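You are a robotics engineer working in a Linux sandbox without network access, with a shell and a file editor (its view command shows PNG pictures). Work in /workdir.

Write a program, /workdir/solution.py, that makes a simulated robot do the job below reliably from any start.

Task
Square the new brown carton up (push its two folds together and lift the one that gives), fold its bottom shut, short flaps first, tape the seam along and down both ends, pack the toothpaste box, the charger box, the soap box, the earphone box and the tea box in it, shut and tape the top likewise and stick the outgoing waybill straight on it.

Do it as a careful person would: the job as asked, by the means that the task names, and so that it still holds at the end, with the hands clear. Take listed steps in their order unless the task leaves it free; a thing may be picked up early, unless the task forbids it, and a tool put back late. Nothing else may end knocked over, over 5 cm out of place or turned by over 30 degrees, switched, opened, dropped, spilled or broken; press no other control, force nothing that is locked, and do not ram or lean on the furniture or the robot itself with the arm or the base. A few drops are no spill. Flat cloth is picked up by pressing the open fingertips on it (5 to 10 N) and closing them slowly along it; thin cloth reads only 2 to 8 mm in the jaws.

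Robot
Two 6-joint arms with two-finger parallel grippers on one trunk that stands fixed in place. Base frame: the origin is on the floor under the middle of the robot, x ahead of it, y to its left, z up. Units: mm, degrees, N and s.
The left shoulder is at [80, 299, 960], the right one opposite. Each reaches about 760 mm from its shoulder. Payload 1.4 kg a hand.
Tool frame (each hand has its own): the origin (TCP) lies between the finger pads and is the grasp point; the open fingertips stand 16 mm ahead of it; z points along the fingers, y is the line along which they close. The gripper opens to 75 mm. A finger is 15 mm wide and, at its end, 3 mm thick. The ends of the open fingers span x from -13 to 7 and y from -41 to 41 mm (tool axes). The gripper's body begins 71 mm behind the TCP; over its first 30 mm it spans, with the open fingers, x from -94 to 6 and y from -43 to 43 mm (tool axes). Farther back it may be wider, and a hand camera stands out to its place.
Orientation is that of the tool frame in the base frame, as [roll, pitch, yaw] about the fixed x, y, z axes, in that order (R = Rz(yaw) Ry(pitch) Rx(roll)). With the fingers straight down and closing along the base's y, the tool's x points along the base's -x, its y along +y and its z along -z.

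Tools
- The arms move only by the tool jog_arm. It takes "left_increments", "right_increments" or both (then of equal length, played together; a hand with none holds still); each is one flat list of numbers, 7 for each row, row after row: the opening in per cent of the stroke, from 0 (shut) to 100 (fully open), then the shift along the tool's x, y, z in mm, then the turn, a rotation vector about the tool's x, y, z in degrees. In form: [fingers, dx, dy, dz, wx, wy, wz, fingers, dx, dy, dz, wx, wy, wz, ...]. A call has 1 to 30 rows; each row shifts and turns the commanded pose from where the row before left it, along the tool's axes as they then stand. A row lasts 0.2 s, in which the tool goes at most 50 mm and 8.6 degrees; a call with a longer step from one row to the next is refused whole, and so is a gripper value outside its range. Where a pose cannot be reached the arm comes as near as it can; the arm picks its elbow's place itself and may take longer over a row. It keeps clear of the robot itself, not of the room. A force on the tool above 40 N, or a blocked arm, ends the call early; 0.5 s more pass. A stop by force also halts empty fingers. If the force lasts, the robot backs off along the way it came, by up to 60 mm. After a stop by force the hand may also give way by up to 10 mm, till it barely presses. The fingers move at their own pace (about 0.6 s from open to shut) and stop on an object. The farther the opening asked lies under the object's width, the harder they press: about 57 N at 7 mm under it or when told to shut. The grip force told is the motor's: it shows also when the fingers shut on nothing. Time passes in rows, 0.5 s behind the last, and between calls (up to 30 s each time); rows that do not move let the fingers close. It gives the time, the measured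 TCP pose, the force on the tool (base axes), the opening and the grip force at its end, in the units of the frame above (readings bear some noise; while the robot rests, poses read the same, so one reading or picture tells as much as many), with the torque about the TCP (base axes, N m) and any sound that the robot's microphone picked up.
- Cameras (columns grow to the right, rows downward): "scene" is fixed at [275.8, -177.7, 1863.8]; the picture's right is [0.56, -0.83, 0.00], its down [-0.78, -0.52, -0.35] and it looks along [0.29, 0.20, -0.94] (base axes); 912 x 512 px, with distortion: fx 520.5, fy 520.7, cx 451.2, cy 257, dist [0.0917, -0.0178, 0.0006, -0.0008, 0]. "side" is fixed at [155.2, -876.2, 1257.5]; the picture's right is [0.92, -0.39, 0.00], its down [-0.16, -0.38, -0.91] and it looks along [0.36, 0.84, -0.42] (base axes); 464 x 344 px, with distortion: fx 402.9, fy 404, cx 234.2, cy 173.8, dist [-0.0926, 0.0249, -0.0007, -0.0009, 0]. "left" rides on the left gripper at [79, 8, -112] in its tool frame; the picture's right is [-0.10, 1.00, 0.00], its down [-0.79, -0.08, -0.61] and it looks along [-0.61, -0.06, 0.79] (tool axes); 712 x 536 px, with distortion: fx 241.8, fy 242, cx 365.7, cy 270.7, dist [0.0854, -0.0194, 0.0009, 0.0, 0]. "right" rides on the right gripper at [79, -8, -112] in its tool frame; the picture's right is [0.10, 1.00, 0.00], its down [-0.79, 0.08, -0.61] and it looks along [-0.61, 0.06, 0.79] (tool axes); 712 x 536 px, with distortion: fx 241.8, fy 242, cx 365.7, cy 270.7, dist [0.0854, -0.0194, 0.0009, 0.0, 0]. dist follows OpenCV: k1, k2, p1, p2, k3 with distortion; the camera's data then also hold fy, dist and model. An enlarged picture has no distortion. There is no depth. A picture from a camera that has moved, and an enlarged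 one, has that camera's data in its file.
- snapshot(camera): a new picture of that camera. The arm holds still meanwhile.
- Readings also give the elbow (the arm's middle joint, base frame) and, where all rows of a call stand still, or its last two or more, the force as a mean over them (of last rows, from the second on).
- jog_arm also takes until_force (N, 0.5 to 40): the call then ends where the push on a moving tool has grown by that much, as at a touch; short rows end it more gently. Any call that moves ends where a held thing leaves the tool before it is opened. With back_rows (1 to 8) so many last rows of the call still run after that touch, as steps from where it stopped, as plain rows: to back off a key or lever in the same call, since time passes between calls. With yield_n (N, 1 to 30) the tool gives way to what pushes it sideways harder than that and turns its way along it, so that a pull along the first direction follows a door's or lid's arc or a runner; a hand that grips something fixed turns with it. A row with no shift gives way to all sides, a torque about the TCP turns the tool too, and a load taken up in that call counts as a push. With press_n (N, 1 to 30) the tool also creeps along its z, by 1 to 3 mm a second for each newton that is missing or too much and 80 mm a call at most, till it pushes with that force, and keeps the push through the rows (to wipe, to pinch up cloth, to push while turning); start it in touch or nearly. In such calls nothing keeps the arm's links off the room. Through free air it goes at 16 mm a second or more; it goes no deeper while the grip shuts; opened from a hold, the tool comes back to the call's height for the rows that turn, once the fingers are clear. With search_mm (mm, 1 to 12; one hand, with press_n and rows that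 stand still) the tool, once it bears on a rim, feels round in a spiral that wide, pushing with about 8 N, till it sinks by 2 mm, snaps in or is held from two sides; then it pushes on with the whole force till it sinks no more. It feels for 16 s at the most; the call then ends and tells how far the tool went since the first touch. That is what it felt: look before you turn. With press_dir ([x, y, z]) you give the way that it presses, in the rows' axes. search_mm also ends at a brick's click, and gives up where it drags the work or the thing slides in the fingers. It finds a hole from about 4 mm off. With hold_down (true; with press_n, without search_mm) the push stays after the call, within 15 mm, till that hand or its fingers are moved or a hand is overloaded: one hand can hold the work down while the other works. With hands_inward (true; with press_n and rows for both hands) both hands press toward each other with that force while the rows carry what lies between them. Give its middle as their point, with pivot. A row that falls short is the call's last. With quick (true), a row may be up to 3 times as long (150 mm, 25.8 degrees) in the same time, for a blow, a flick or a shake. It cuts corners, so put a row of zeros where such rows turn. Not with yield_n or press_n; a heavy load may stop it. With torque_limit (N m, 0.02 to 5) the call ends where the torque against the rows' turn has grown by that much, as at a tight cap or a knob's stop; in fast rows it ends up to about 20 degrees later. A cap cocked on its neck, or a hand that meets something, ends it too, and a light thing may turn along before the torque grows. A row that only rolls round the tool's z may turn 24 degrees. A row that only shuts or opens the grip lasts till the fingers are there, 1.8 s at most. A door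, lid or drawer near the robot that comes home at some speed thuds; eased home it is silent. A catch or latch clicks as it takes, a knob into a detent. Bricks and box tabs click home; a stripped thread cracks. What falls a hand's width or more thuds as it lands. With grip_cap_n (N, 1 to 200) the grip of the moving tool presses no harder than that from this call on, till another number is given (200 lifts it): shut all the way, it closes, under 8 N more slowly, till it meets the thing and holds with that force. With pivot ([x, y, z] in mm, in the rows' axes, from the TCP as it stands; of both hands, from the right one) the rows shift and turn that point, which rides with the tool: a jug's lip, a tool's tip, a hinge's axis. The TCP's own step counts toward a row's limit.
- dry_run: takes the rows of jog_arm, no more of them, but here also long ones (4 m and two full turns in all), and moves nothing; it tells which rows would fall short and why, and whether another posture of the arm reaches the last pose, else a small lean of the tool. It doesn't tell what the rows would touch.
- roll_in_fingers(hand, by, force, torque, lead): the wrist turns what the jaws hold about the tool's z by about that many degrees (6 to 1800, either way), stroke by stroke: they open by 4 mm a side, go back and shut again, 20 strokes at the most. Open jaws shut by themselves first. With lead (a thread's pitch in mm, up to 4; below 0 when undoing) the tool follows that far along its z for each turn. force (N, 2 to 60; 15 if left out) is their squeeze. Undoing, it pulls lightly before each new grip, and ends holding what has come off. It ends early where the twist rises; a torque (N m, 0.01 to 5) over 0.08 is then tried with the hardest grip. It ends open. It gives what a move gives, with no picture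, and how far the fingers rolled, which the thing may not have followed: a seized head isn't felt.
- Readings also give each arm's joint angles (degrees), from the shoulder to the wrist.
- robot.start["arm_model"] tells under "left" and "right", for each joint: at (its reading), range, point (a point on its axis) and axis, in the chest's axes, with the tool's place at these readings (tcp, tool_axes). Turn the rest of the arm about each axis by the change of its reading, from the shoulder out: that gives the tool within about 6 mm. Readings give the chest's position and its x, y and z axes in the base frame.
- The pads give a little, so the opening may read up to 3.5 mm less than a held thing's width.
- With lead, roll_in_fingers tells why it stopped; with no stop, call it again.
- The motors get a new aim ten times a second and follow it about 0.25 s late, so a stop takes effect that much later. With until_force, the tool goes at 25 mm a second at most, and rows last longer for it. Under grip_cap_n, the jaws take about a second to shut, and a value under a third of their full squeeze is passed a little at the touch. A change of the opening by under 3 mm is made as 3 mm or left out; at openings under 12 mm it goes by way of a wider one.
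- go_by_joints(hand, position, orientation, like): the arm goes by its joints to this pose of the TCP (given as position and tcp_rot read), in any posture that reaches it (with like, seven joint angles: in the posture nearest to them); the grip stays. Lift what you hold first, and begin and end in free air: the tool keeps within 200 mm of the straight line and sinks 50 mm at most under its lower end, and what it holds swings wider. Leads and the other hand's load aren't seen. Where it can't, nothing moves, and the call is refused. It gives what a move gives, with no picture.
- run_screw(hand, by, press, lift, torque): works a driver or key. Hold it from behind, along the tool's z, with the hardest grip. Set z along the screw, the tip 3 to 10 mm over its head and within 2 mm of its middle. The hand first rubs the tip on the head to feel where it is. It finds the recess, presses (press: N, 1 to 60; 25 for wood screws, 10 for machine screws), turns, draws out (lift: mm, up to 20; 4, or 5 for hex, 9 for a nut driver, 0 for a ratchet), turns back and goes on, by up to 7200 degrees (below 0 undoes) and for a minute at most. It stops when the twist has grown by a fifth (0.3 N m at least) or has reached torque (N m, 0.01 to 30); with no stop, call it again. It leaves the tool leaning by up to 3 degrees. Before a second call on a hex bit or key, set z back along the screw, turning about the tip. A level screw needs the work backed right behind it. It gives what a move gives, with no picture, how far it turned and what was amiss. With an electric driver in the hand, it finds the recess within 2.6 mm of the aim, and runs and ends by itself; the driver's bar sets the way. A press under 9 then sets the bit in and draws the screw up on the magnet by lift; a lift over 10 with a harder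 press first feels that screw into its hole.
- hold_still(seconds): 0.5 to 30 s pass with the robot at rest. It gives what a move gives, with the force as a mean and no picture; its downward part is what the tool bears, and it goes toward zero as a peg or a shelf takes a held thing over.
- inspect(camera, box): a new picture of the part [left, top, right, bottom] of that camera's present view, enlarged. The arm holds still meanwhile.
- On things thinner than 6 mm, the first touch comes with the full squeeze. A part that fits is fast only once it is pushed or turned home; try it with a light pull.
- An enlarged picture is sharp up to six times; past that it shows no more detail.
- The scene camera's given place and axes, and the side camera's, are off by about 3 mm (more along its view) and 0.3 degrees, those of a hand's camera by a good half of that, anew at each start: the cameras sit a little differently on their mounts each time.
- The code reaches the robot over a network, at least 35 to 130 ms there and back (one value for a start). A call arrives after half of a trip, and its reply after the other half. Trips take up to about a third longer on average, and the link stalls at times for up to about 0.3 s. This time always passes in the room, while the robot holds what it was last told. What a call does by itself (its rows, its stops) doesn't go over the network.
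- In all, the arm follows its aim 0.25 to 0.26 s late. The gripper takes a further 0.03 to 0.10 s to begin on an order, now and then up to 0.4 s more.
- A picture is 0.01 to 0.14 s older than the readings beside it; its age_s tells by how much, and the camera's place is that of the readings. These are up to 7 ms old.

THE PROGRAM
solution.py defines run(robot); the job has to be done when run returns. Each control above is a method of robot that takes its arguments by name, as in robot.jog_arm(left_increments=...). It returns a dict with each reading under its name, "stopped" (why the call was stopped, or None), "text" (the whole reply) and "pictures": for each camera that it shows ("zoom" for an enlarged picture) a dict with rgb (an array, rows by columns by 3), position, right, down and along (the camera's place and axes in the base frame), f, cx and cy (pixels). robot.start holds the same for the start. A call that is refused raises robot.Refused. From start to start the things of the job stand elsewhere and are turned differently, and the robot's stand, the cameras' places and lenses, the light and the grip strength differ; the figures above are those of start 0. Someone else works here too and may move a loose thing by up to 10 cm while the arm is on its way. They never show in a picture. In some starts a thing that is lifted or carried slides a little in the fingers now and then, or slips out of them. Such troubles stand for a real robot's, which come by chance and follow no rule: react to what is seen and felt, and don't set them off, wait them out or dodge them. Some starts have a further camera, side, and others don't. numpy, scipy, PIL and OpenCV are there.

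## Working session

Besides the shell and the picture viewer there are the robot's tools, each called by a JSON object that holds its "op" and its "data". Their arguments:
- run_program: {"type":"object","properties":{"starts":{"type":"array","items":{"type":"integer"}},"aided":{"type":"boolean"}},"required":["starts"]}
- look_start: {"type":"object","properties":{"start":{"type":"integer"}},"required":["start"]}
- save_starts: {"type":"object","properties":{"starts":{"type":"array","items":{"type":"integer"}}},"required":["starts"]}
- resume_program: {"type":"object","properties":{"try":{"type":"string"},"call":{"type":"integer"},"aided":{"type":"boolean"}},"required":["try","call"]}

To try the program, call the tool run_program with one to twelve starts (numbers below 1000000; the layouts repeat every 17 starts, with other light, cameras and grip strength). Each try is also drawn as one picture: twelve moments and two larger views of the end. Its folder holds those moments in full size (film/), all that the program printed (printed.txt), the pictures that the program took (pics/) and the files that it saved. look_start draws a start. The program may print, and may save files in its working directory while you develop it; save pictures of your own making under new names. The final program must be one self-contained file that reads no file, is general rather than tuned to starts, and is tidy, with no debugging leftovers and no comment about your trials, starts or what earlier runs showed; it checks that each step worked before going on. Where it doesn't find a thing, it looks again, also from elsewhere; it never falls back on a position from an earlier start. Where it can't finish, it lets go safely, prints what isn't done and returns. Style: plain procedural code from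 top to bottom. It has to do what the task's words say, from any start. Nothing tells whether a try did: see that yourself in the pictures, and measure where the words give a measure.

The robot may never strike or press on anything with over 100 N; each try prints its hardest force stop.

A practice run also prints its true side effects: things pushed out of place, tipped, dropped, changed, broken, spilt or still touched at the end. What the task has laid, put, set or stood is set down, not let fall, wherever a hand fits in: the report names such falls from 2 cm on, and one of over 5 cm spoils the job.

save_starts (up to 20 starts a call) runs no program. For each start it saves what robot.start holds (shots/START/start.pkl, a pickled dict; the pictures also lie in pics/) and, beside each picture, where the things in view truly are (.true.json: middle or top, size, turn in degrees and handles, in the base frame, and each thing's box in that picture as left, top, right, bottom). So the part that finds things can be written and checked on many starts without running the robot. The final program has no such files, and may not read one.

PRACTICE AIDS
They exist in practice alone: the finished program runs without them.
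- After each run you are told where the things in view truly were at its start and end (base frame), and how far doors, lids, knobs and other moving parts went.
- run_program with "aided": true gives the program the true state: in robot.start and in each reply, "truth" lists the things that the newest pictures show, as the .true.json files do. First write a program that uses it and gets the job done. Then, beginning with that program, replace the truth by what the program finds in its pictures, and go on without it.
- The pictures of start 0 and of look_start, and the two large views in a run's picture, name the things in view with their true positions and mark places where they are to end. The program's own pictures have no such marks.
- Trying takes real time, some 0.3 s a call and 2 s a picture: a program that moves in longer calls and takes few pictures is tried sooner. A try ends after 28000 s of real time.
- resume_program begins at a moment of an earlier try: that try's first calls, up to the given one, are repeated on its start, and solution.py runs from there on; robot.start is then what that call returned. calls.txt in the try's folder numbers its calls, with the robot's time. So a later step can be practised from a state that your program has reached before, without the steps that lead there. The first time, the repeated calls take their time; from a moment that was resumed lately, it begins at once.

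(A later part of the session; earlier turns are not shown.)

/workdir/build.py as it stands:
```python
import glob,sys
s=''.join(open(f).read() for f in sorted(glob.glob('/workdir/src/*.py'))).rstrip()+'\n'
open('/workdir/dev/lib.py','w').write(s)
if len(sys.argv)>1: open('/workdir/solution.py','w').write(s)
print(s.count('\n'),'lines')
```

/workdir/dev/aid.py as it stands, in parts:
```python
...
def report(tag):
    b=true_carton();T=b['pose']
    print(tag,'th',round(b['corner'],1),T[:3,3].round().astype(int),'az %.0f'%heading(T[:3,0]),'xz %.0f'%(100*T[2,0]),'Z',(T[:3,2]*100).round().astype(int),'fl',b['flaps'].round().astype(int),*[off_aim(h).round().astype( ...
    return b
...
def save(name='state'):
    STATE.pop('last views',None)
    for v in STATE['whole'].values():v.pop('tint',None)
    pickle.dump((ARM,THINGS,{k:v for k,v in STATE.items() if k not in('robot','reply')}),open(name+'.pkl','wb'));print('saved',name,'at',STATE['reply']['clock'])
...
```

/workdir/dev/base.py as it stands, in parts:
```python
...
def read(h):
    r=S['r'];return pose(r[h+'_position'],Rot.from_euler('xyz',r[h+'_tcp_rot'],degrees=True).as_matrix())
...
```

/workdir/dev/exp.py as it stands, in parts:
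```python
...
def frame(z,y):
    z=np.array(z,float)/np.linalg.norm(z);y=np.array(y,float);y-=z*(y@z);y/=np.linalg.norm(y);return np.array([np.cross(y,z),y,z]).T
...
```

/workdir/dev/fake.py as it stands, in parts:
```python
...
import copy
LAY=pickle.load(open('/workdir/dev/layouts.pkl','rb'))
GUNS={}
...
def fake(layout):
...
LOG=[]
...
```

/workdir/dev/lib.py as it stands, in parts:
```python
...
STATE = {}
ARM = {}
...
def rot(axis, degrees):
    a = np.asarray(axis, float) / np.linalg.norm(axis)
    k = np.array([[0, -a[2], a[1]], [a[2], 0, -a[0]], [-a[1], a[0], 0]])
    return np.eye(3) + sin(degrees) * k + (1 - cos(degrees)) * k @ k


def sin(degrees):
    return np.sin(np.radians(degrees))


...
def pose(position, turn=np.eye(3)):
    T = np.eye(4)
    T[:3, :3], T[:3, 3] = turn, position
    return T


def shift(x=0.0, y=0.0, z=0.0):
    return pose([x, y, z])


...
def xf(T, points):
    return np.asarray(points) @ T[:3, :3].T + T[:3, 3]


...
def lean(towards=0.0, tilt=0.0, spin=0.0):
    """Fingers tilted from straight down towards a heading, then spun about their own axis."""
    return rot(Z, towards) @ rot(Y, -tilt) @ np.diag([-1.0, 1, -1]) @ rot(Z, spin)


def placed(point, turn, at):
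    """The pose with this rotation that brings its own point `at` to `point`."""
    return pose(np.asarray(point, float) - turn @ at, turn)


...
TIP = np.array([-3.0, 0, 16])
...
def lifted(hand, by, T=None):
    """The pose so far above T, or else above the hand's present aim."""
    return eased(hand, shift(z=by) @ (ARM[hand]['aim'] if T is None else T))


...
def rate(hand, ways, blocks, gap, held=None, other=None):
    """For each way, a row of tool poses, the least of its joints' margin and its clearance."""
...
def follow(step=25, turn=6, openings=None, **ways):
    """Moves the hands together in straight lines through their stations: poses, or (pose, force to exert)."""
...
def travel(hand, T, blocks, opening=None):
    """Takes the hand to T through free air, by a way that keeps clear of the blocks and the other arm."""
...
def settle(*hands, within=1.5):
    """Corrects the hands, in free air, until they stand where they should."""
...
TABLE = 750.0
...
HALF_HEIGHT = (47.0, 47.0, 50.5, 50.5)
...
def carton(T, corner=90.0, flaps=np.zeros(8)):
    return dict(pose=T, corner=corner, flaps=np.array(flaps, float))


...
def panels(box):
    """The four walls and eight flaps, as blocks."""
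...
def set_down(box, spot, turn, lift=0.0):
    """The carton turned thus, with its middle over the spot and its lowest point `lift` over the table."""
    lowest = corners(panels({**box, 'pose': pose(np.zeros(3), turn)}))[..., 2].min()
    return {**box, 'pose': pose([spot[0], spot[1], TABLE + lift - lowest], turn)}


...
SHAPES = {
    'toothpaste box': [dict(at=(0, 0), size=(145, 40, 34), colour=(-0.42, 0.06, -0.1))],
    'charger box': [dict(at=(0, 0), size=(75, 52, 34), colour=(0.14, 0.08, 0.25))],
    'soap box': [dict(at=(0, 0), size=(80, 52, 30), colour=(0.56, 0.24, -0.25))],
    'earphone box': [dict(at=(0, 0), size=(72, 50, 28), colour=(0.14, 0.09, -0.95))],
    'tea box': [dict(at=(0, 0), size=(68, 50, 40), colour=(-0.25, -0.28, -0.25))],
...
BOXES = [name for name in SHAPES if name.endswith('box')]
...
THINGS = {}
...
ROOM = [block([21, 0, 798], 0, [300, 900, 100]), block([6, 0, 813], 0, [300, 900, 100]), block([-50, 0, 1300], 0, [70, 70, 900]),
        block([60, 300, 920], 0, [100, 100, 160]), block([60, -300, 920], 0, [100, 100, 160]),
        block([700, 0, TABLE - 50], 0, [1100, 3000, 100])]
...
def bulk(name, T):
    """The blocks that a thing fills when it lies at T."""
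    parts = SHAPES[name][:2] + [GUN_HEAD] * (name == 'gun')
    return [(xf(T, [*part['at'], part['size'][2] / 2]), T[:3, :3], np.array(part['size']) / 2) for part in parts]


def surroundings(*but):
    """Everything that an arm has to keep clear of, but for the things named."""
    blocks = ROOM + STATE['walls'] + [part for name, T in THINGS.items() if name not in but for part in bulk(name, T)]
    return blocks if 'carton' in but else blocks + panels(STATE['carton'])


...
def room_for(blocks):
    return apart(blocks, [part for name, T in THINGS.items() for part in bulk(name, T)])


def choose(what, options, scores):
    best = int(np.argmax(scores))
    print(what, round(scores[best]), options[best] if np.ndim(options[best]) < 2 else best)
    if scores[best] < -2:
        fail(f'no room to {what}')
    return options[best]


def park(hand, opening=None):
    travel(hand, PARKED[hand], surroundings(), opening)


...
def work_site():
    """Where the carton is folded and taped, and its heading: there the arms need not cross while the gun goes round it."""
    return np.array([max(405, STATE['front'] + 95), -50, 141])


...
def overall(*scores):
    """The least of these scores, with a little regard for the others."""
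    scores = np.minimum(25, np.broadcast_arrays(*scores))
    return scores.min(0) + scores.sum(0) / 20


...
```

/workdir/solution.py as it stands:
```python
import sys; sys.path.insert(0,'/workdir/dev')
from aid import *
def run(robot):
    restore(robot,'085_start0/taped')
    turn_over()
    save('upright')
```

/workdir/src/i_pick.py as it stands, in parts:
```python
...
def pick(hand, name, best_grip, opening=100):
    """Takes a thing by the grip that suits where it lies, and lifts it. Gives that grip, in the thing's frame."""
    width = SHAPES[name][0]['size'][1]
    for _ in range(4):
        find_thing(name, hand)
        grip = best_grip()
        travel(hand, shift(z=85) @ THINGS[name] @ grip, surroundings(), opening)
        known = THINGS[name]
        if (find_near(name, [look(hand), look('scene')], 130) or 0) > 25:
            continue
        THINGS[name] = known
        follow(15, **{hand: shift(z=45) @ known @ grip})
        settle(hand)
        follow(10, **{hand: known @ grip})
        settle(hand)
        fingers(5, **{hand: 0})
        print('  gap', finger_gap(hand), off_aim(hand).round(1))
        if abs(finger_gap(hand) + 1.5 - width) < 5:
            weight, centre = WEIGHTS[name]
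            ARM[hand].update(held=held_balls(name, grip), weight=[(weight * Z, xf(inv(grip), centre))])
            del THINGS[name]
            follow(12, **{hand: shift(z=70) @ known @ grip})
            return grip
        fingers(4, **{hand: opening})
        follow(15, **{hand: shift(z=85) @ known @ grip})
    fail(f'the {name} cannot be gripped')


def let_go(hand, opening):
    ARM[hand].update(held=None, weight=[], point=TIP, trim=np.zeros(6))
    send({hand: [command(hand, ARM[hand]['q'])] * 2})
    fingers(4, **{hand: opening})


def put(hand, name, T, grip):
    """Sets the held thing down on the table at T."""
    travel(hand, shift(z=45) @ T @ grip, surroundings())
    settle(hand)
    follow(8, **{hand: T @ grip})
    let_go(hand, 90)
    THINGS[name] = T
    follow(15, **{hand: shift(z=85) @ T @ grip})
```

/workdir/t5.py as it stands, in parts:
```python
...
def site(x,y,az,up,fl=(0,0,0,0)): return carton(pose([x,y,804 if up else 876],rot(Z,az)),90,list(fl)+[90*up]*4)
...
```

```bash
cd /workdir; cat > src/k_pack.py <<'E'


# ---------------------------------------------------------------- packing

# Where each box goes: along the carton, across it, and how high above its floor. The left short flap keeps room to be bent in.
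SLOTS = {'toothpaste box': (-18, -40, 0), 'charger box': (-56, 36, 0), 'soap box': (34, 36, 0),
         'earphone box': (-16, 34, 34), 'tea box': (-18, -38, 34)}


def box_grip(name, along, slant, spin, roll=0):
    """Across a box, in its frame. Rolled fingers go as deep as the table lets the lower one."""
    height = SHAPES[name][0]['size'][2]
    return placed([along, 0, max(height - 27 + abs(slant) / 3, 3 + 35 * abs(sin(roll)) + 8 * abs(sin(slant)))],
                  rot(X, roll) @ rot(Y, -slant) @ lean(spin=spin), TIP)


def in_slot(name):
    """The box as it is set down in the carton, leaning towards the middle, where the hand has room."""
    s, y, z = SLOTS[name]
    lift = SHAPES[name][0]['size'][1] / 2 * sin(9)
    return STATE['carton']['pose'] @ pose([s, y, z + lift - HALF_HEIGHT[0]], rot(X, 9 * np.sign(y)))


def packing_grips(name):
    """The grips on a box, and how much room each leaves the hand in the carton."""
    grips = np.array([box_grip(name, along, slant, spin) for along in range(-18, 19, 6) for slant in range(-25, 26, 5) for spin in (0, 180)])
    ways = [[in_slot(name) @ grip, shift(z=40) @ in_slot(name) @ grip] for grip in grips]
    return grips, rate('left', ways, ROOM + panels(STATE['carton'])[:8], 60) - np.abs(grips[:, 0, 3]) / 20


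def taking(T, grips):
    """How well the left hand gets at a box that lies at T with each of these grips, from its better end."""
    return [rate('left', [[end @ grip, lifted('left', 60, end @ grip)] for grip in grips], surroundings(*BOXES), 75)
            for end in (T, T @ pose(np.zeros(3), rot(Z, 180)))]


def best_of(what, name, grips, scores):
    """The best grip on a box; the box's known pose is turned end for end where that suits it."""
    both = overall(np.array(taking(THINGS[name], grips)), scores)
    end, k = choose(what, list(np.ndindex(both.shape)), both.ravel())
    THINGS[name] = THINGS[name] @ pose(np.zeros(3), rot(Z, 180 * end))
    return grips[k]


def bring_near(name):
    """Moves a box that lies awkwardly to a free place from which it can be packed."""
    options = [(slant, spin, roll) for slant in range(-60, 61, 10) for spin in (0, 180) for roll in range(-24, 25, 4)]
    grips = np.array([box_grip(name, 0, *option) for option in options])
    grip = pick('left', name, lambda: best_of('fetch a box', name, grips, [12 - abs(roll) / 3 - abs(slant) / 30 for slant, _, roll in options]))
    slant, spin, _ = options[int(np.argmin(np.abs(grips - grip).sum((1, 2))))]
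    level = box_grip(name, 0, slant, spin)
    grips, scores = packing_grips(name)
    places = [pose([x, y, TABLE], rot(Z, yaw)) for x in range(int(STATE['front']) + 60, 521, 30) for y in range(130, 431, 30) for yaw in range(0, 360, 30)]
    fits = rate('left', [[T @ level, lifted('left', 60, T @ level), T @ grips[np.argmax(scores)]] for T in places], surroundings(), 75)
    for k in np.flatnonzero(fits > 0):
        fits[k] = overall(fits[k], room_for(bulk(name, places[k])) - 15)
    put('left', name, choose('put a box down', places, fits), level)


def way_in(low, held):
    """Poses, from above the flaps down to this one, that keep the hand and the box clear of the carton."""
    C, way = STATE['carton']['pose'], [low]
    body = xf(low, [0, 0, -100])
    steps = [(tilt, along) for tilt in range(0, 16, 3) for along in range(-18, 19, 6)]
    for rise in (30, 35, 35, 35, 35, 40):
        body = xf(way[-1], [0, 0, -100])
        tries = np.array([placed(body + C[:3, :3] @ [along, 0, rise], rot(C[:3, 1], tilt) @ way[-1][:3, :3], [0, 0, -100]) for tilt, along in steps])
        scores = np.minimum(rate('left', tries[:, None], ROOM + panels(STATE['carton'])[:8], 60, held), 16)
        way.append(choose('enter the carton', tries, scores - [tilt / 6 + abs(along) / 12 for tilt, along in steps]))
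    return way[::-1]


def pack_box(name):
    grips, scores = packing_grips(name)
    if np.minimum(taking(THINGS[name], grips), scores).max() < min(8, scores.max() - 2):
        bring_near(name)
    grip = pick('left', name, lambda: best_of('pack a box', name, grips, scores))
    way = way_in(in_slot(name) @ grip, ARM['left']['held'])
    travel('left', way[0], surroundings())
    settle('left')
    report('above')
    for stations in (way[1:3], way[3:5], way[5:6]):
        follow(10, 4, left=stations)
        settle('left', within=2.5)
    follow(6, left=way[-1])
    report('in')
    let_go('left', (SHAPES[name][0]['size'][1] + 10) / 0.75)
    follow(10, 4, left=way[::-1])
    report('out')


def pack():
    for name in SLOTS:
        pack_box(name)
        save(name[:3])
    park('left')
E
python3 - <<'E'
s=open('/workdir/src/i_pick.py').read()
s=s.replace("travel(hand, shift(z=85) @ THINGS[name] @ grip, surroundings(), opening)","travel(hand, lifted(hand, 85, THINGS[name] @ grip), surroundings(), opening)")
s=s.replace("follow(15, **{hand: shift(z=45) @ known @ grip})","follow(15, **{hand: lifted(hand, 45, known @ grip)})")
s=s.replace("follow(12, **{hand: shift(z=70) @ known @ grip})","follow(12, **{hand: lifted(hand, 70)})")
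s=s.replace("follow(15, **{hand: shift(z=85) @ known @ grip})","follow(15, **{hand: lifted(hand, 85)})")
s=s.replace("travel(hand, shift(z=45) @ T @ grip, surroundings())","travel(hand, lifted(hand, 45, T @ grip), surroundings())")
s=s.replace("follow(15, **{hand: shift(z=85) @ T @ grip})","follow(15, **{hand: lifted(hand, 85)})")
open('/workdir/src/i_pick.py','w').write(s)
E
python3 build.py; cat > t19.py <<'E'
import sys; sys.path.insert(0,'/workdir/dev')
from fake import *
for L in map(int,sys.argv[1:]):
    r=fake(L);site=work_site();LOG.clear();t0=time.time()
    STATE['carton']=set_down(carton(np.eye(4),92,[0]*4+[90]*4),site[:2],rot(Z,site[2]))
    for n in SLOTS:
        LOG.append('|')
        try:pack_box(n)
        except RuntimeError as e:LOG.append('<'+str(e)+'>');ARM['left'].update(held=None,weight=[]);THINGS.pop(n,0)
    o=' '.join(LOG)
    import re
    o=re.sub(r'(enter:-?\d+ ?)+',lambda m:'in:%d '%min(map(int,re.findall(r'-?\d+',m.group(0)))),o)
    print(L,o,round(time.time()-t0))
E
python3 -W ignore t19.py 0 2 9
```

```text
1812 lines
0 | pack:-1 in:-2 | pack:3 in:2 | pack:0 in:-1 | fetch:12 put:21 pack:5 in:3 | fetch:8 put:28 pack:2 in:1  4
2 | pack:-1 in:-2 <no room to enter the carton> | fetch:6 put:28 pack:3 in:2 | pack:0 in:-1 | fetch:12 put:21 pack:5 in:3 | pack:2 in:1  3
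9 | fetch:7 put:28 pack:-1 in:-2 <no room to enter the carton> | pack:3 in:2 | pack:0 in:-1 | pack:5 in:3 | pack:2 in:1  4
```

```bash
cd /workdir; wc -l src/*.py; cat build.py
```

```text
  106 src/a_base.py
  360 src/b_arm.py
   66 src/c_carton.py
   74 src/c_room.py
  156 src/d_see.py
  278 src/e_find.py
  260 src/g_open.py
  184 src/h_flaps.py
   80 src/i_pick.py
  152 src/j_tape.py
   96 src/k_pack.py
 1812 total
import glob,sys
s=''.join(open(f).read() for f in sorted(glob.glob('/workdir/src/*.py'))).rstrip()+'\n'
open('/workdir/dev/lib.py','w').write(s)
if len(sys.argv)>1: open('/workdir/solution.py','w').write(s)
print(s.count('\n'),'lines')
```

```bash
cd /workdir; cat src/a_base.py src/b_arm.py
```

```text
"""Squares up a carton, tapes its bottom, packs five boxes, tapes its top and labels it.

Units are mm, degrees and N. A pose is a 4 x 4 matrix in the base frame.
"""
import cv2
import numpy as np
from scipy.optimize import least_squares
from scipy.spatial.transform import Rotation

HANDS = ('left', 'right')
SIDE = {'left': 1.0, 'right': -1.0}
X, Y, Z = np.eye(3)
STATE = {}
ARM = {}


# ---------------------------------------------------------------- geometry

def rot(axis, degrees):
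    a = np.asarray(axis, float) / np.linalg.norm(axis)
    k = np.array([[0, -a[2], a[1]], [a[2], 0, -a[0]], [-a[1], a[0], 0]])
    return np.eye(3) + sin(degrees) * k + (1 - cos(degrees)) * k @ k


def sin(degrees):
    return np.sin(np.radians(degrees))


def cos(degrees):
    return np.cos(np.radians(degrees))


def wrap(degrees, period=360):
    return (degrees + period / 2) % period - period / 2


def heading(vector):
    return np.degrees(np.arctan2(vector[1], vector[0]))


def unit(vector):
    return vector / (np.linalg.norm(vector, axis=-1, keepdims=True) + 1e-12)


def pose(position, turn=np.eye(3)):
    T = np.eye(4)
    T[:3, :3], T[:3, 3] = turn, position
    return T


def shift(x=0.0, y=0.0, z=0.0):
    return pose([x, y, z])


def inv(T):
    return pose(-T[:3, :3].T @ T[:3, 3], T[:3, :3].T)


def xf(T, points):
    return np.asarray(points) @ T[:3, :3].T + T[:3, 3]


def to_vector(R):
    return np.degrees(Rotation.from_matrix(R).as_rotvec())


def from_vector(w):
    return Rotation.from_rotvec(np.radians(w)).as_matrix()


def axes(z, y):
    """The rotation with this z axis whose y axis lies as near to y as it can."""
    z = unit(np.asarray(z, float))
    y = unit(y - z * (y @ z))
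    return np.array([np.cross(y, z), y, z]).T


def lean(towards=0.0, tilt=0.0, spin=0.0):
    """Fingers tilted from straight down towards a heading, then spun about their own axis."""
    return rot(Z, towards) @ rot(Y, -tilt) @ np.diag([-1.0, 1, -1]) @ rot(Z, spin)


def placed(point, turn, at):
    """The pose with this rotation that brings its own point `at` to `point`."""
    return pose(np.asarray(point, float) - turn @ at, turn)


def blend(A, B, t, at=np.zeros(3)):
    turn = A[:3, :3] @ from_vector(to_vector(A[:3, :3].T @ B[:3, :3]) * t)
    return placed(xf(A, at) * (1 - t) + xf(B, at) * t, turn, at)


def rows_between(A, B, step, turn):
    angle = np.degrees(np.arccos(np.clip((np.sum(A[:3, :3] * B[:3, :3]) - 1) / 2, -1, 1)))
    return max(np.linalg.norm(B[:3, 3] - A[:3, 3]) / step, angle / turn)


def block(middle, yaw, size):
    """An obstacle: its middle, its axes and its half sizes."""
    return np.array(middle, float), rot(Z, yaw), np.array(size) / 2


def fail(why):
    raise RuntimeError(why)


# ---------------------------------------------------------------- the arms' model

LOW = np.array([-148.0, -88, 28, -88, 2, -118])
HIGH = np.array([173.0, 118, 170, 88, 178, 118])
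UPRIGHT = np.array([0.0, 0, 90, 0, 90, 0])
STIFFNESS = np.radians([80.0, 80, 80, 10, 10, 10])      # N m per degree
FRICTION = np.array([0.22, 0.78, 0.62, 0.72, 0.5, 0.4])  # degrees by which a joint trails
TIP = np.array([-3.0, 0, 16])


def joint_lines(hand):
    s, y = SIDE[hand], 300 * SIDE[hand]
    points = np.array([[60, y, 960], [80, y, 960], [80, y, 1224], [325, y, 1284], [399, y, 1284], [434.3, y, 1284]])
    lines = np.array([[0, 0, -s], [0, 1, 0], [0, 1, 0], [0, 1, 0], [0, 0, s], [-s, 0, 0]])
    cross = np.array([np.cross(a, np.eye(3)).T for a in lines])
    return points, lines, cross, pose([565.3, y, 1240], rot(Y, 90))


JOINTS = {hand: joint_lines(hand) for hand in HANDS}


def links(hand, q):
    """How each link has moved from the upright posture, and the tool's pose; q may be many."""
    points, _, cross, tool = JOINTS[hand]
    t = np.radians(np.asarray(q) - UPRIGHT)[..., None, None]
    M = np.zeros(t.shape[:-2] + (4, 4))
    M[..., :3, :3] = np.eye(3) + np.sin(t) * cross + (1 - np.cos(t)) * (cross @ cross)
    M[..., :3, 3] = points - (M[..., :3, :3] @ points[:, :, None])[..., 0]
    M[..., 3, 3] = 1
    for j in range(1, 6):
        M[..., j, :, :] = M[..., j - 1, :, :] @ M[..., j, :, :]
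    return M, M[..., 5, :, :] @ tool


def levers(hand, q):
    """The tool's pose, and a point on each joint's axis and its direction."""
    points, lines = JOINTS[hand][:2]
    M, T = links(hand, q)
    return T, (M[:, :3, :3] @ points[:, :, None])[..., 0] + M[:, :3, 3], (M[:, :3, :3] @ lines[:, :, None])[..., 0]


def torques(hand, q, loads):
    """Joint torques with which points of the tool exert these forces."""
    T, points, lines = levers(hand, q)
    return sum((np.sum(lines * np.cross(xf(T, at) - points, force), 1) / 1000 for force, at in loads), np.zeros(6))


def tool_pose(hand, q, errors=None):
    """Where the tool truly is at these joint readings, given the arm's calibrated errors."""
    errors = ARM[hand]['errors'] if errors is None else errors
    T, _, lines = levers(hand, q + errors[:6])
    return pose(T[:3, 3], from_vector(errors[6:9] @ lines[3:]) @ T[:3, :3])


def posture(hand, T):
    """The joint angles at which an ideal arm has its tool at T; T may be many. Out of reach, the elbow is straight."""
    side, R = SIDE[hand], T[..., :3, :3]
    x, y, z = np.moveaxis(T[..., :3, 3] + R @ [-44, 0, -166.3] - [60, 300 * side, 960], -1, 0)
    swing = np.arctan2(y, x)[..., None]
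    ahead = np.cos(swing) * R[..., 0, :] + np.sin(swing) * R[..., 1, :]
    across = np.cos(swing) * R[..., 1, :] - np.sin(swing) * R[..., 0, :]
    pitch = wrap(np.degrees(np.arctan2(-R[..., 2, 2], ahead[..., 2])) - 45) + 45
    out, up = np.hypot(x, y) - 20 - 74 * cos(pitch), z + 74 * sin(pitch)
    bend = np.degrees(np.arccos(np.clip((out ** 2 + up ** 2 - 264 ** 2 - 252.24 ** 2) / (2 * 264 * 252.24), -1, 1)))
    shoulder = np.degrees(np.arctan2(out, up) - np.arctan2(252.24 * sin(bend), 264 + 252.24 * cos(bend)))
    return np.stack([-side * np.degrees(swing[..., 0]), shoulder, bend + 13.76, pitch - shoulder - bend + 76.24,
                     90 + side * np.degrees(np.arcsin(np.clip(across[..., 2], -1, 1))),
                     -side * np.degrees(np.arctan2(across[..., 0], across[..., 1]))], -1)


def solve(hand, T):
    """The joint readings that truly bring the tool to T."""
    ideal = T
    for _ in range(3):
        q = posture(hand, ideal) - ARM[hand]['errors'][:6]
        ideal = pose(T[:3, 3], links(hand, q + ARM[hand]['errors'][:6])[1][:3, :3] @ tool_pose(hand, q)[:3, :3].T @ T[:3, :3])
    return q


def margin(q):
    """How far the joints stay from their limits; q may be many."""
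    return np.minimum(q - LOW, HIGH - q).min(-1)


def eased(hand, T, tip=TIP):
    """The pose T, with the fingers leaned away from the shoulder about their tips as far as the wrist needs; T may be many."""
    poses, angles = np.reshape(T, (-1, 4, 4)), np.arange(0, 25, 3)
    tips = poses[:, :3] @ np.r_[tip, 1]
    pivots = unit(np.cross(tips - JOINTS[hand][0][0], Z))
    tries = np.array([poses] * len(angles))
    tries[..., :3, :3] = [from_vector(pivots * angle) @ poses[:, :3, :3] for angle in angles]
    tries[..., :3, 3] = tips - tries[..., :3, :3] @ tip
    best = np.argmax(np.minimum(margin(posture(hand, tries)), 14) - angles[:, None] / 20, 0)
    return tries[best, np.arange(len(poses))].reshape(np.shape(T))


def lifted(hand, by, T=None):
    """The pose so far above T, or else above the hand's present aim."""
    return eased(hand, shift(z=by) @ (ARM[hand]['aim'] if T is None else T))


# ---------------------------------------------------------------- keeping clear

def hand_balls(gap):
    """Balls (x, y, z, radius in the tool frame) that fill the fingers, the gripper, its camera and the wrist."""
    balls = [(x, y, z, 22) for x in (-74, -44, -14) for y in (-24, 24) for z in (-92, -116)]
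    balls += [(x, y, z, 9) for x in (-87, -1) for y in (-36, 36) for z in (-78, -96)]
    balls += [(79, 0, -118, 22), (50, 0, -122, 12), (20, 0, -126, 12), (-44, 0, -140, 38), (-44, 0, -170, 42)]
    for z in (12, 0, -14, -28, -44, -60):
        r = max(4, 1.5 + 0.13 * (16 - z))
        for x in np.arange(7 - r, r - 13 - 0.9 * (12 - z), -1.7 * r):
            balls += [(x, side * (gap / 2 + r - 2), z, r) for side in (-1, 1)]
    return np.array(balls, float)


def arm_balls(hand, q, gap, held=None):
    """For each posture the balls' middles, then their radii, and the leeway that the fingertips get."""
    M, T = links(hand, np.atleast_2d(q))
    tool = hand_balls(gap) if held is None else np.r_[hand_balls(gap), held]
    points = JOINTS[hand][0]
    parts = [(T, tool[:, :3]), (M[:, 2], np.linspace(points[2], points[3], 6)), (M[:, 1], np.linspace(points[1], points[2], 5)[2:4])]
    middles = np.concatenate([p @ F[:, :3, :3].transpose(0, 2, 1) + F[:, None, :3, 3] for F, p in parts], 1)
    leeway = np.zeros(middles.shape[1])
    leeway[:len(hand_balls(gap))] = np.clip(34 - 0.45 * (16 - hand_balls(gap)[:, 2]), 0, None)
    return middles.astype('f4'), np.r_[tool[:, 3], np.full(8, 42.0)], leeway


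def as_obstacle(hand, q, gap, held=None):
    middles, radii, _ = arm_balls(hand, q, gap, held)
    keep = (radii > 11) | (np.arange(len(radii)) % 5 == 0)
    return middles[:, keep].reshape(-1, 3), np.tile(np.maximum(radii[keep], 10), len(middles))


def clearance(hand, q, blocks, gap, held=None, other=None, working=False):
    """For each posture, how far the arm and what it holds stay from the blocks and the other arm."""
    middles, radii, leeway = arm_balls(hand, q, gap, held)
    far = np.full(middles.shape[:2], 1e3, 'f4')
    for middle, turn, half in blocks:
        x, y, z = np.abs((middles - np.float32(middle)) @ np.float32(turn)).transpose(2, 0, 1) - np.float32(half)[:, None, None]
        outside = np.sqrt(np.maximum(x, 0) ** 2 + np.maximum(y, 0) ** 2 + np.maximum(z, 0) ** 2)
        far = np.minimum(far, outside + np.minimum(np.maximum(np.maximum(x, y), z), 0))
    if other is not None:
        squares = (middles ** 2).sum(2)[..., None] - 2 * middles @ other[0].T + (other[0] ** 2).sum(1)
        far = np.minimum(far, (np.sqrt(np.maximum(squares, 0)) - other[1]).min(2) - 15)
    return (far - radii + leeway * working).min(1)


def rate(hand, ways, blocks, gap, held=None, other=None):
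    """For each way, a row of tool poses, the least of its joints' margin and its clearance."""
    q = posture(hand, np.array(ways))
    score = 1.5 * margin(q).min(1)
    for k in range(q.shape[1]):
        good = score > 0
        if good.any():
            score[good] = np.minimum(score[good], clearance(hand, q[good, k], blocks, gap, held, other, True))
    return score


def other_hand(hand):
    return HANDS[hand == 'left']


def other_arm(hand):
    other = other_hand(hand)
    return as_obstacle(other, joints(other), finger_gap(other), ARM[other]['held'])


def route(hand, start, end, blocks, gap, room=28):
    """Postures from start to end between which the joints can move evenly without touching anything."""
    other, held = other_arm(hand), ARM[hand]['held']
    weights = np.array([7, 7, 6, 4, 3, 1.5])

    def far(q):
        return clearance(hand, q, blocks, gap, held, other)

    def length(step):
        return np.linalg.norm(step * weights, axis=-1)

    def free(a, b):
        q = np.linspace(a, b, int(length(b - a) / 15) + 2)
        need = np.minimum(ends[0] + 0.08 * length(q - start), ends[1] + 0.08 * length(q - end)) - 3
        return (far(q) >= np.minimum(room, need)).all()

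    ends = far(np.array([start, end]))
    if free(start, end):
        return [start, end]
    chance = np.random.default_rng(1)
    t = chance.random((600, 1))
    vias = start * (1 - t) + end * t + chance.normal(size=(600, 6)) * chance.uniform(4, 35, (600, 1))
    vias = np.clip(vias, LOW + 5, HIGH - 5)
    vias = vias[far(vias) > room]
    outward, inward = [], []
    for via in vias[np.argsort(length(vias - start) + length(vias - end))][:200]:
        out, home = free(start, via), free(via, end)
        if out and home:
            return [start, via, end]
        outward += [via] * bool(out)
        inward += [via] * bool(home)
    for a in outward[:14]:
        for b in inward[:14]:
            if free(a, b):
                return [start, a, b, end]
    return route(hand, start, end, blocks, gap, room / 2) if room > 10 else fail(f'no clear way for the {hand} arm')


# ---------------------------------------------------------------- moving

def note(reply):
    if 'left_position' in reply:
        STATE['reply'] = reply
    STATE['heard'] += [line for line in reply.get('text', '').split('\n') if line.startswith('heard')]
    return reply


def reading(hand):
    reply = STATE['reply']
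    return pose(reply[hand + '_position'], Rotation.from_euler('xyz', reply[hand + '_tcp_rot'], degrees=True).as_matrix())


def joints(hand):
    return posture(hand, reading(hand))


def where(hand):
    return tool_pose(hand, joints(hand))


def finger_gap(hand):
    return STATE['reply'][hand + '_finger_gap']


def take_stock(hand):
    """Makes the place where the arm stands its aim, as the robot does after a stop."""
    ARM[hand].update(sent=reading(hand), q=joints(hand), aim=where(hand), force=np.zeros(3), way=np.zeros(6), trim=np.zeros(6))


def begin(robot):
    STATE.update({'robot': robot, 'heard': [], 'whole': {}, 'table colour': {}, 'scene error': np.zeros(6)})
    note(robot.start if 'left_position' in robot.start else robot.hold_still(seconds=0.5))
    for hand in HANDS:
        ARM[hand] = dict(errors=np.zeros(12), opening=100.0, point=TIP, weight=[], held=None)
        take_stock(hand)


def command(hand, q, force=np.zeros(3)):
    """The pose to ask of the soft arm so that it reaches q and exerts this force there."""
    arm = ARM[hand]
    arm['way'] = np.clip(arm['way'] + (q - arm['q']) / 0.15, -1, 1)
    arm['q'], arm['force'] = q, force
    give = torques(hand, q, arm['weight'] + [(force, arm['point'])]) / STIFFNESS
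    return links(hand, np.clip(q + give + FRICTION * arm['way'] + arm['trim'], LOW + 0.5, HIGH - 0.5))[1]


def send(tracks, openings=None, **options):
    """Plays rows of commanded poses, for one hand or both. Tells whether they all ran."""
    last = {hand: ARM[hand]['sent'] for hand in tracks}
    rows = []
    for k in range(len(next(iter(tracks.values())))):
        parts = int(max(rows_between(last[hand], tracks[hand][k], 49, 8.4) for hand in tracks)) + 1
        rows += [{hand: blend(last[hand], tracks[hand][k], (i + 1) / parts) for hand in tracks} for i in range(parts)]
        last = rows[-1]
    for hand, opening in (openings or {}).items():
        ARM[hand]['opening'] = float(opening)
    for first in range(0, len(rows), 30):
        increments = {hand + '_increments': [] for hand in tracks}
        for row in rows[first:first + 30]:
            for hand, T in row.items():
                step = inv(ARM[hand]['sent']) @ T
                increments[hand + '_increments'] += [ARM[hand]['opening'], *step[:3, 3].tolist(), *to_vector(step[:3, :3]).tolist()]
                ARM[hand]['sent'] = T
        reply = note(STATE['robot'].jog_arm(**increments, **options))
        if reply['stopped'] or 'out of reach' in reply['text']:
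            print('cut short:', reply['stopped'] or [line for line in reply['text'].split('\n') if 'out of reach' in line])
            for hand in tracks:
                take_stock(hand)
            return False
    return True


def follow(step=25, turn=6, openings=None, **ways):
    """Moves the hands together in straight lines through their stations: poses, or (pose, force to exert)."""
    ways = {hand: way if isinstance(way, list) else [way] for hand, way in ways.items()}
    tracks = {hand: [] for hand in ways}
    for k in range(max(map(len, ways.values()))):
        goals = {hand: way[min(k, len(way) - 1)] for hand, way in ways.items()}
        goals = {hand: goal if isinstance(goal, tuple) else (goal, np.zeros(3)) for hand, goal in goals.items()}
        rows = int(max(max(rows_between(ARM[hand]['aim'], T, step, turn), np.linalg.norm(force - ARM[hand]['force']) * 4 / step)
                       for hand, (T, force) in goals.items())) + 1
        for hand, (T, force) in goals.items():
            arm = ARM[hand]
            before = arm['force']
            for t in np.arange(1, rows + 1) / rows:
                q = solve(hand, blend(arm['aim'], T, t, arm['point']))
                if margin(q) < -4:
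                    for moved in ways:
                        take_stock(moved)
                    fail(f'the {hand} arm cannot reach {T[:3, 3].round()}')
                tracks[hand].append(command(hand, q, before * (1 - t) + np.asarray(force) * t))
            arm['aim'] = T
    return send(tracks, openings)


def travel(hand, T, blocks, opening=None):
    """Takes the hand to T through free air, by a way that keeps clear of the blocks and the other arm."""
    arm = ARM[hand]
    end = solve(hand, T)
    if margin(end) < -1:
        fail(f'the {hand} arm cannot reach {T[:3, 3].round()}')
    way = route(hand, arm['q'], end, blocks, max(finger_gap(hand), 0.75 * (opening or 0)))
    pace = (38, 6.5) if arm['held'] is None else (28, 5)
    track = []
    arm['trim'] = arm['trim'] * bool(arm['weight'])
    for a, b in zip(way, way[1:]):
        poses = links(hand, np.linspace(a, b, 21))[1]
        rows = int(20 * max(rows_between(A, B, *pace) for A, B in zip(poses, poses[1:]))) + 1
        track += [command(hand, q) for q in np.linspace(a, b, rows + 1)[1:]]
    arm['aim'] = T
    return send({hand: track}, None if opening is None else {hand: opening})


def fingers(rows=3, **openings):
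    return send({hand: [ARM[hand]['sent']] * rows for hand in openings}, openings)


def off_aim(hand):
    """How far the hand's working point stands from where it should."""
    arm = ARM[hand]
    return xf(where(hand), arm['point']) - xf(arm['aim'], arm['point'])


def trim(hand, against=None, gain=1.0, turning=True):
    """Learns from the readings how far the arm stays off its aim, except along what it presses against."""
    arm = ARM[hand]
    free = arm['aim'] if turning else shift(*-off_aim(hand)) @ where(hand)
    free = free if against is None else pose(against * (off_aim(hand) @ against)) @ free
    error = solve(hand, free) - joints(hand)
    arm['trim'] = np.clip(arm['trim'] + gain * error, -7, 7)
    return error


def relax(hand):
    ARM[hand]['trim'] = np.zeros(6)


def settle(*hands, within=1.5):
    """Corrects the hands, in free air, until they stand where they should."""
    for _ in range(3):
        off = [hand for hand in hands if np.linalg.norm(off_aim(hand)) > within]
        if not off:
            return
        for hand in off:
            error = trim(hand)
            ARM[hand]['way'] = np.where(np.abs(error) > 0.12, np.sign(error), ARM[hand]['way'])
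        send({hand: [command(hand, ARM[hand]['q'], ARM[hand]['force'])] for hand in off})


def wait(seconds):
    note(STATE['robot'].hold_still(seconds=seconds))
```

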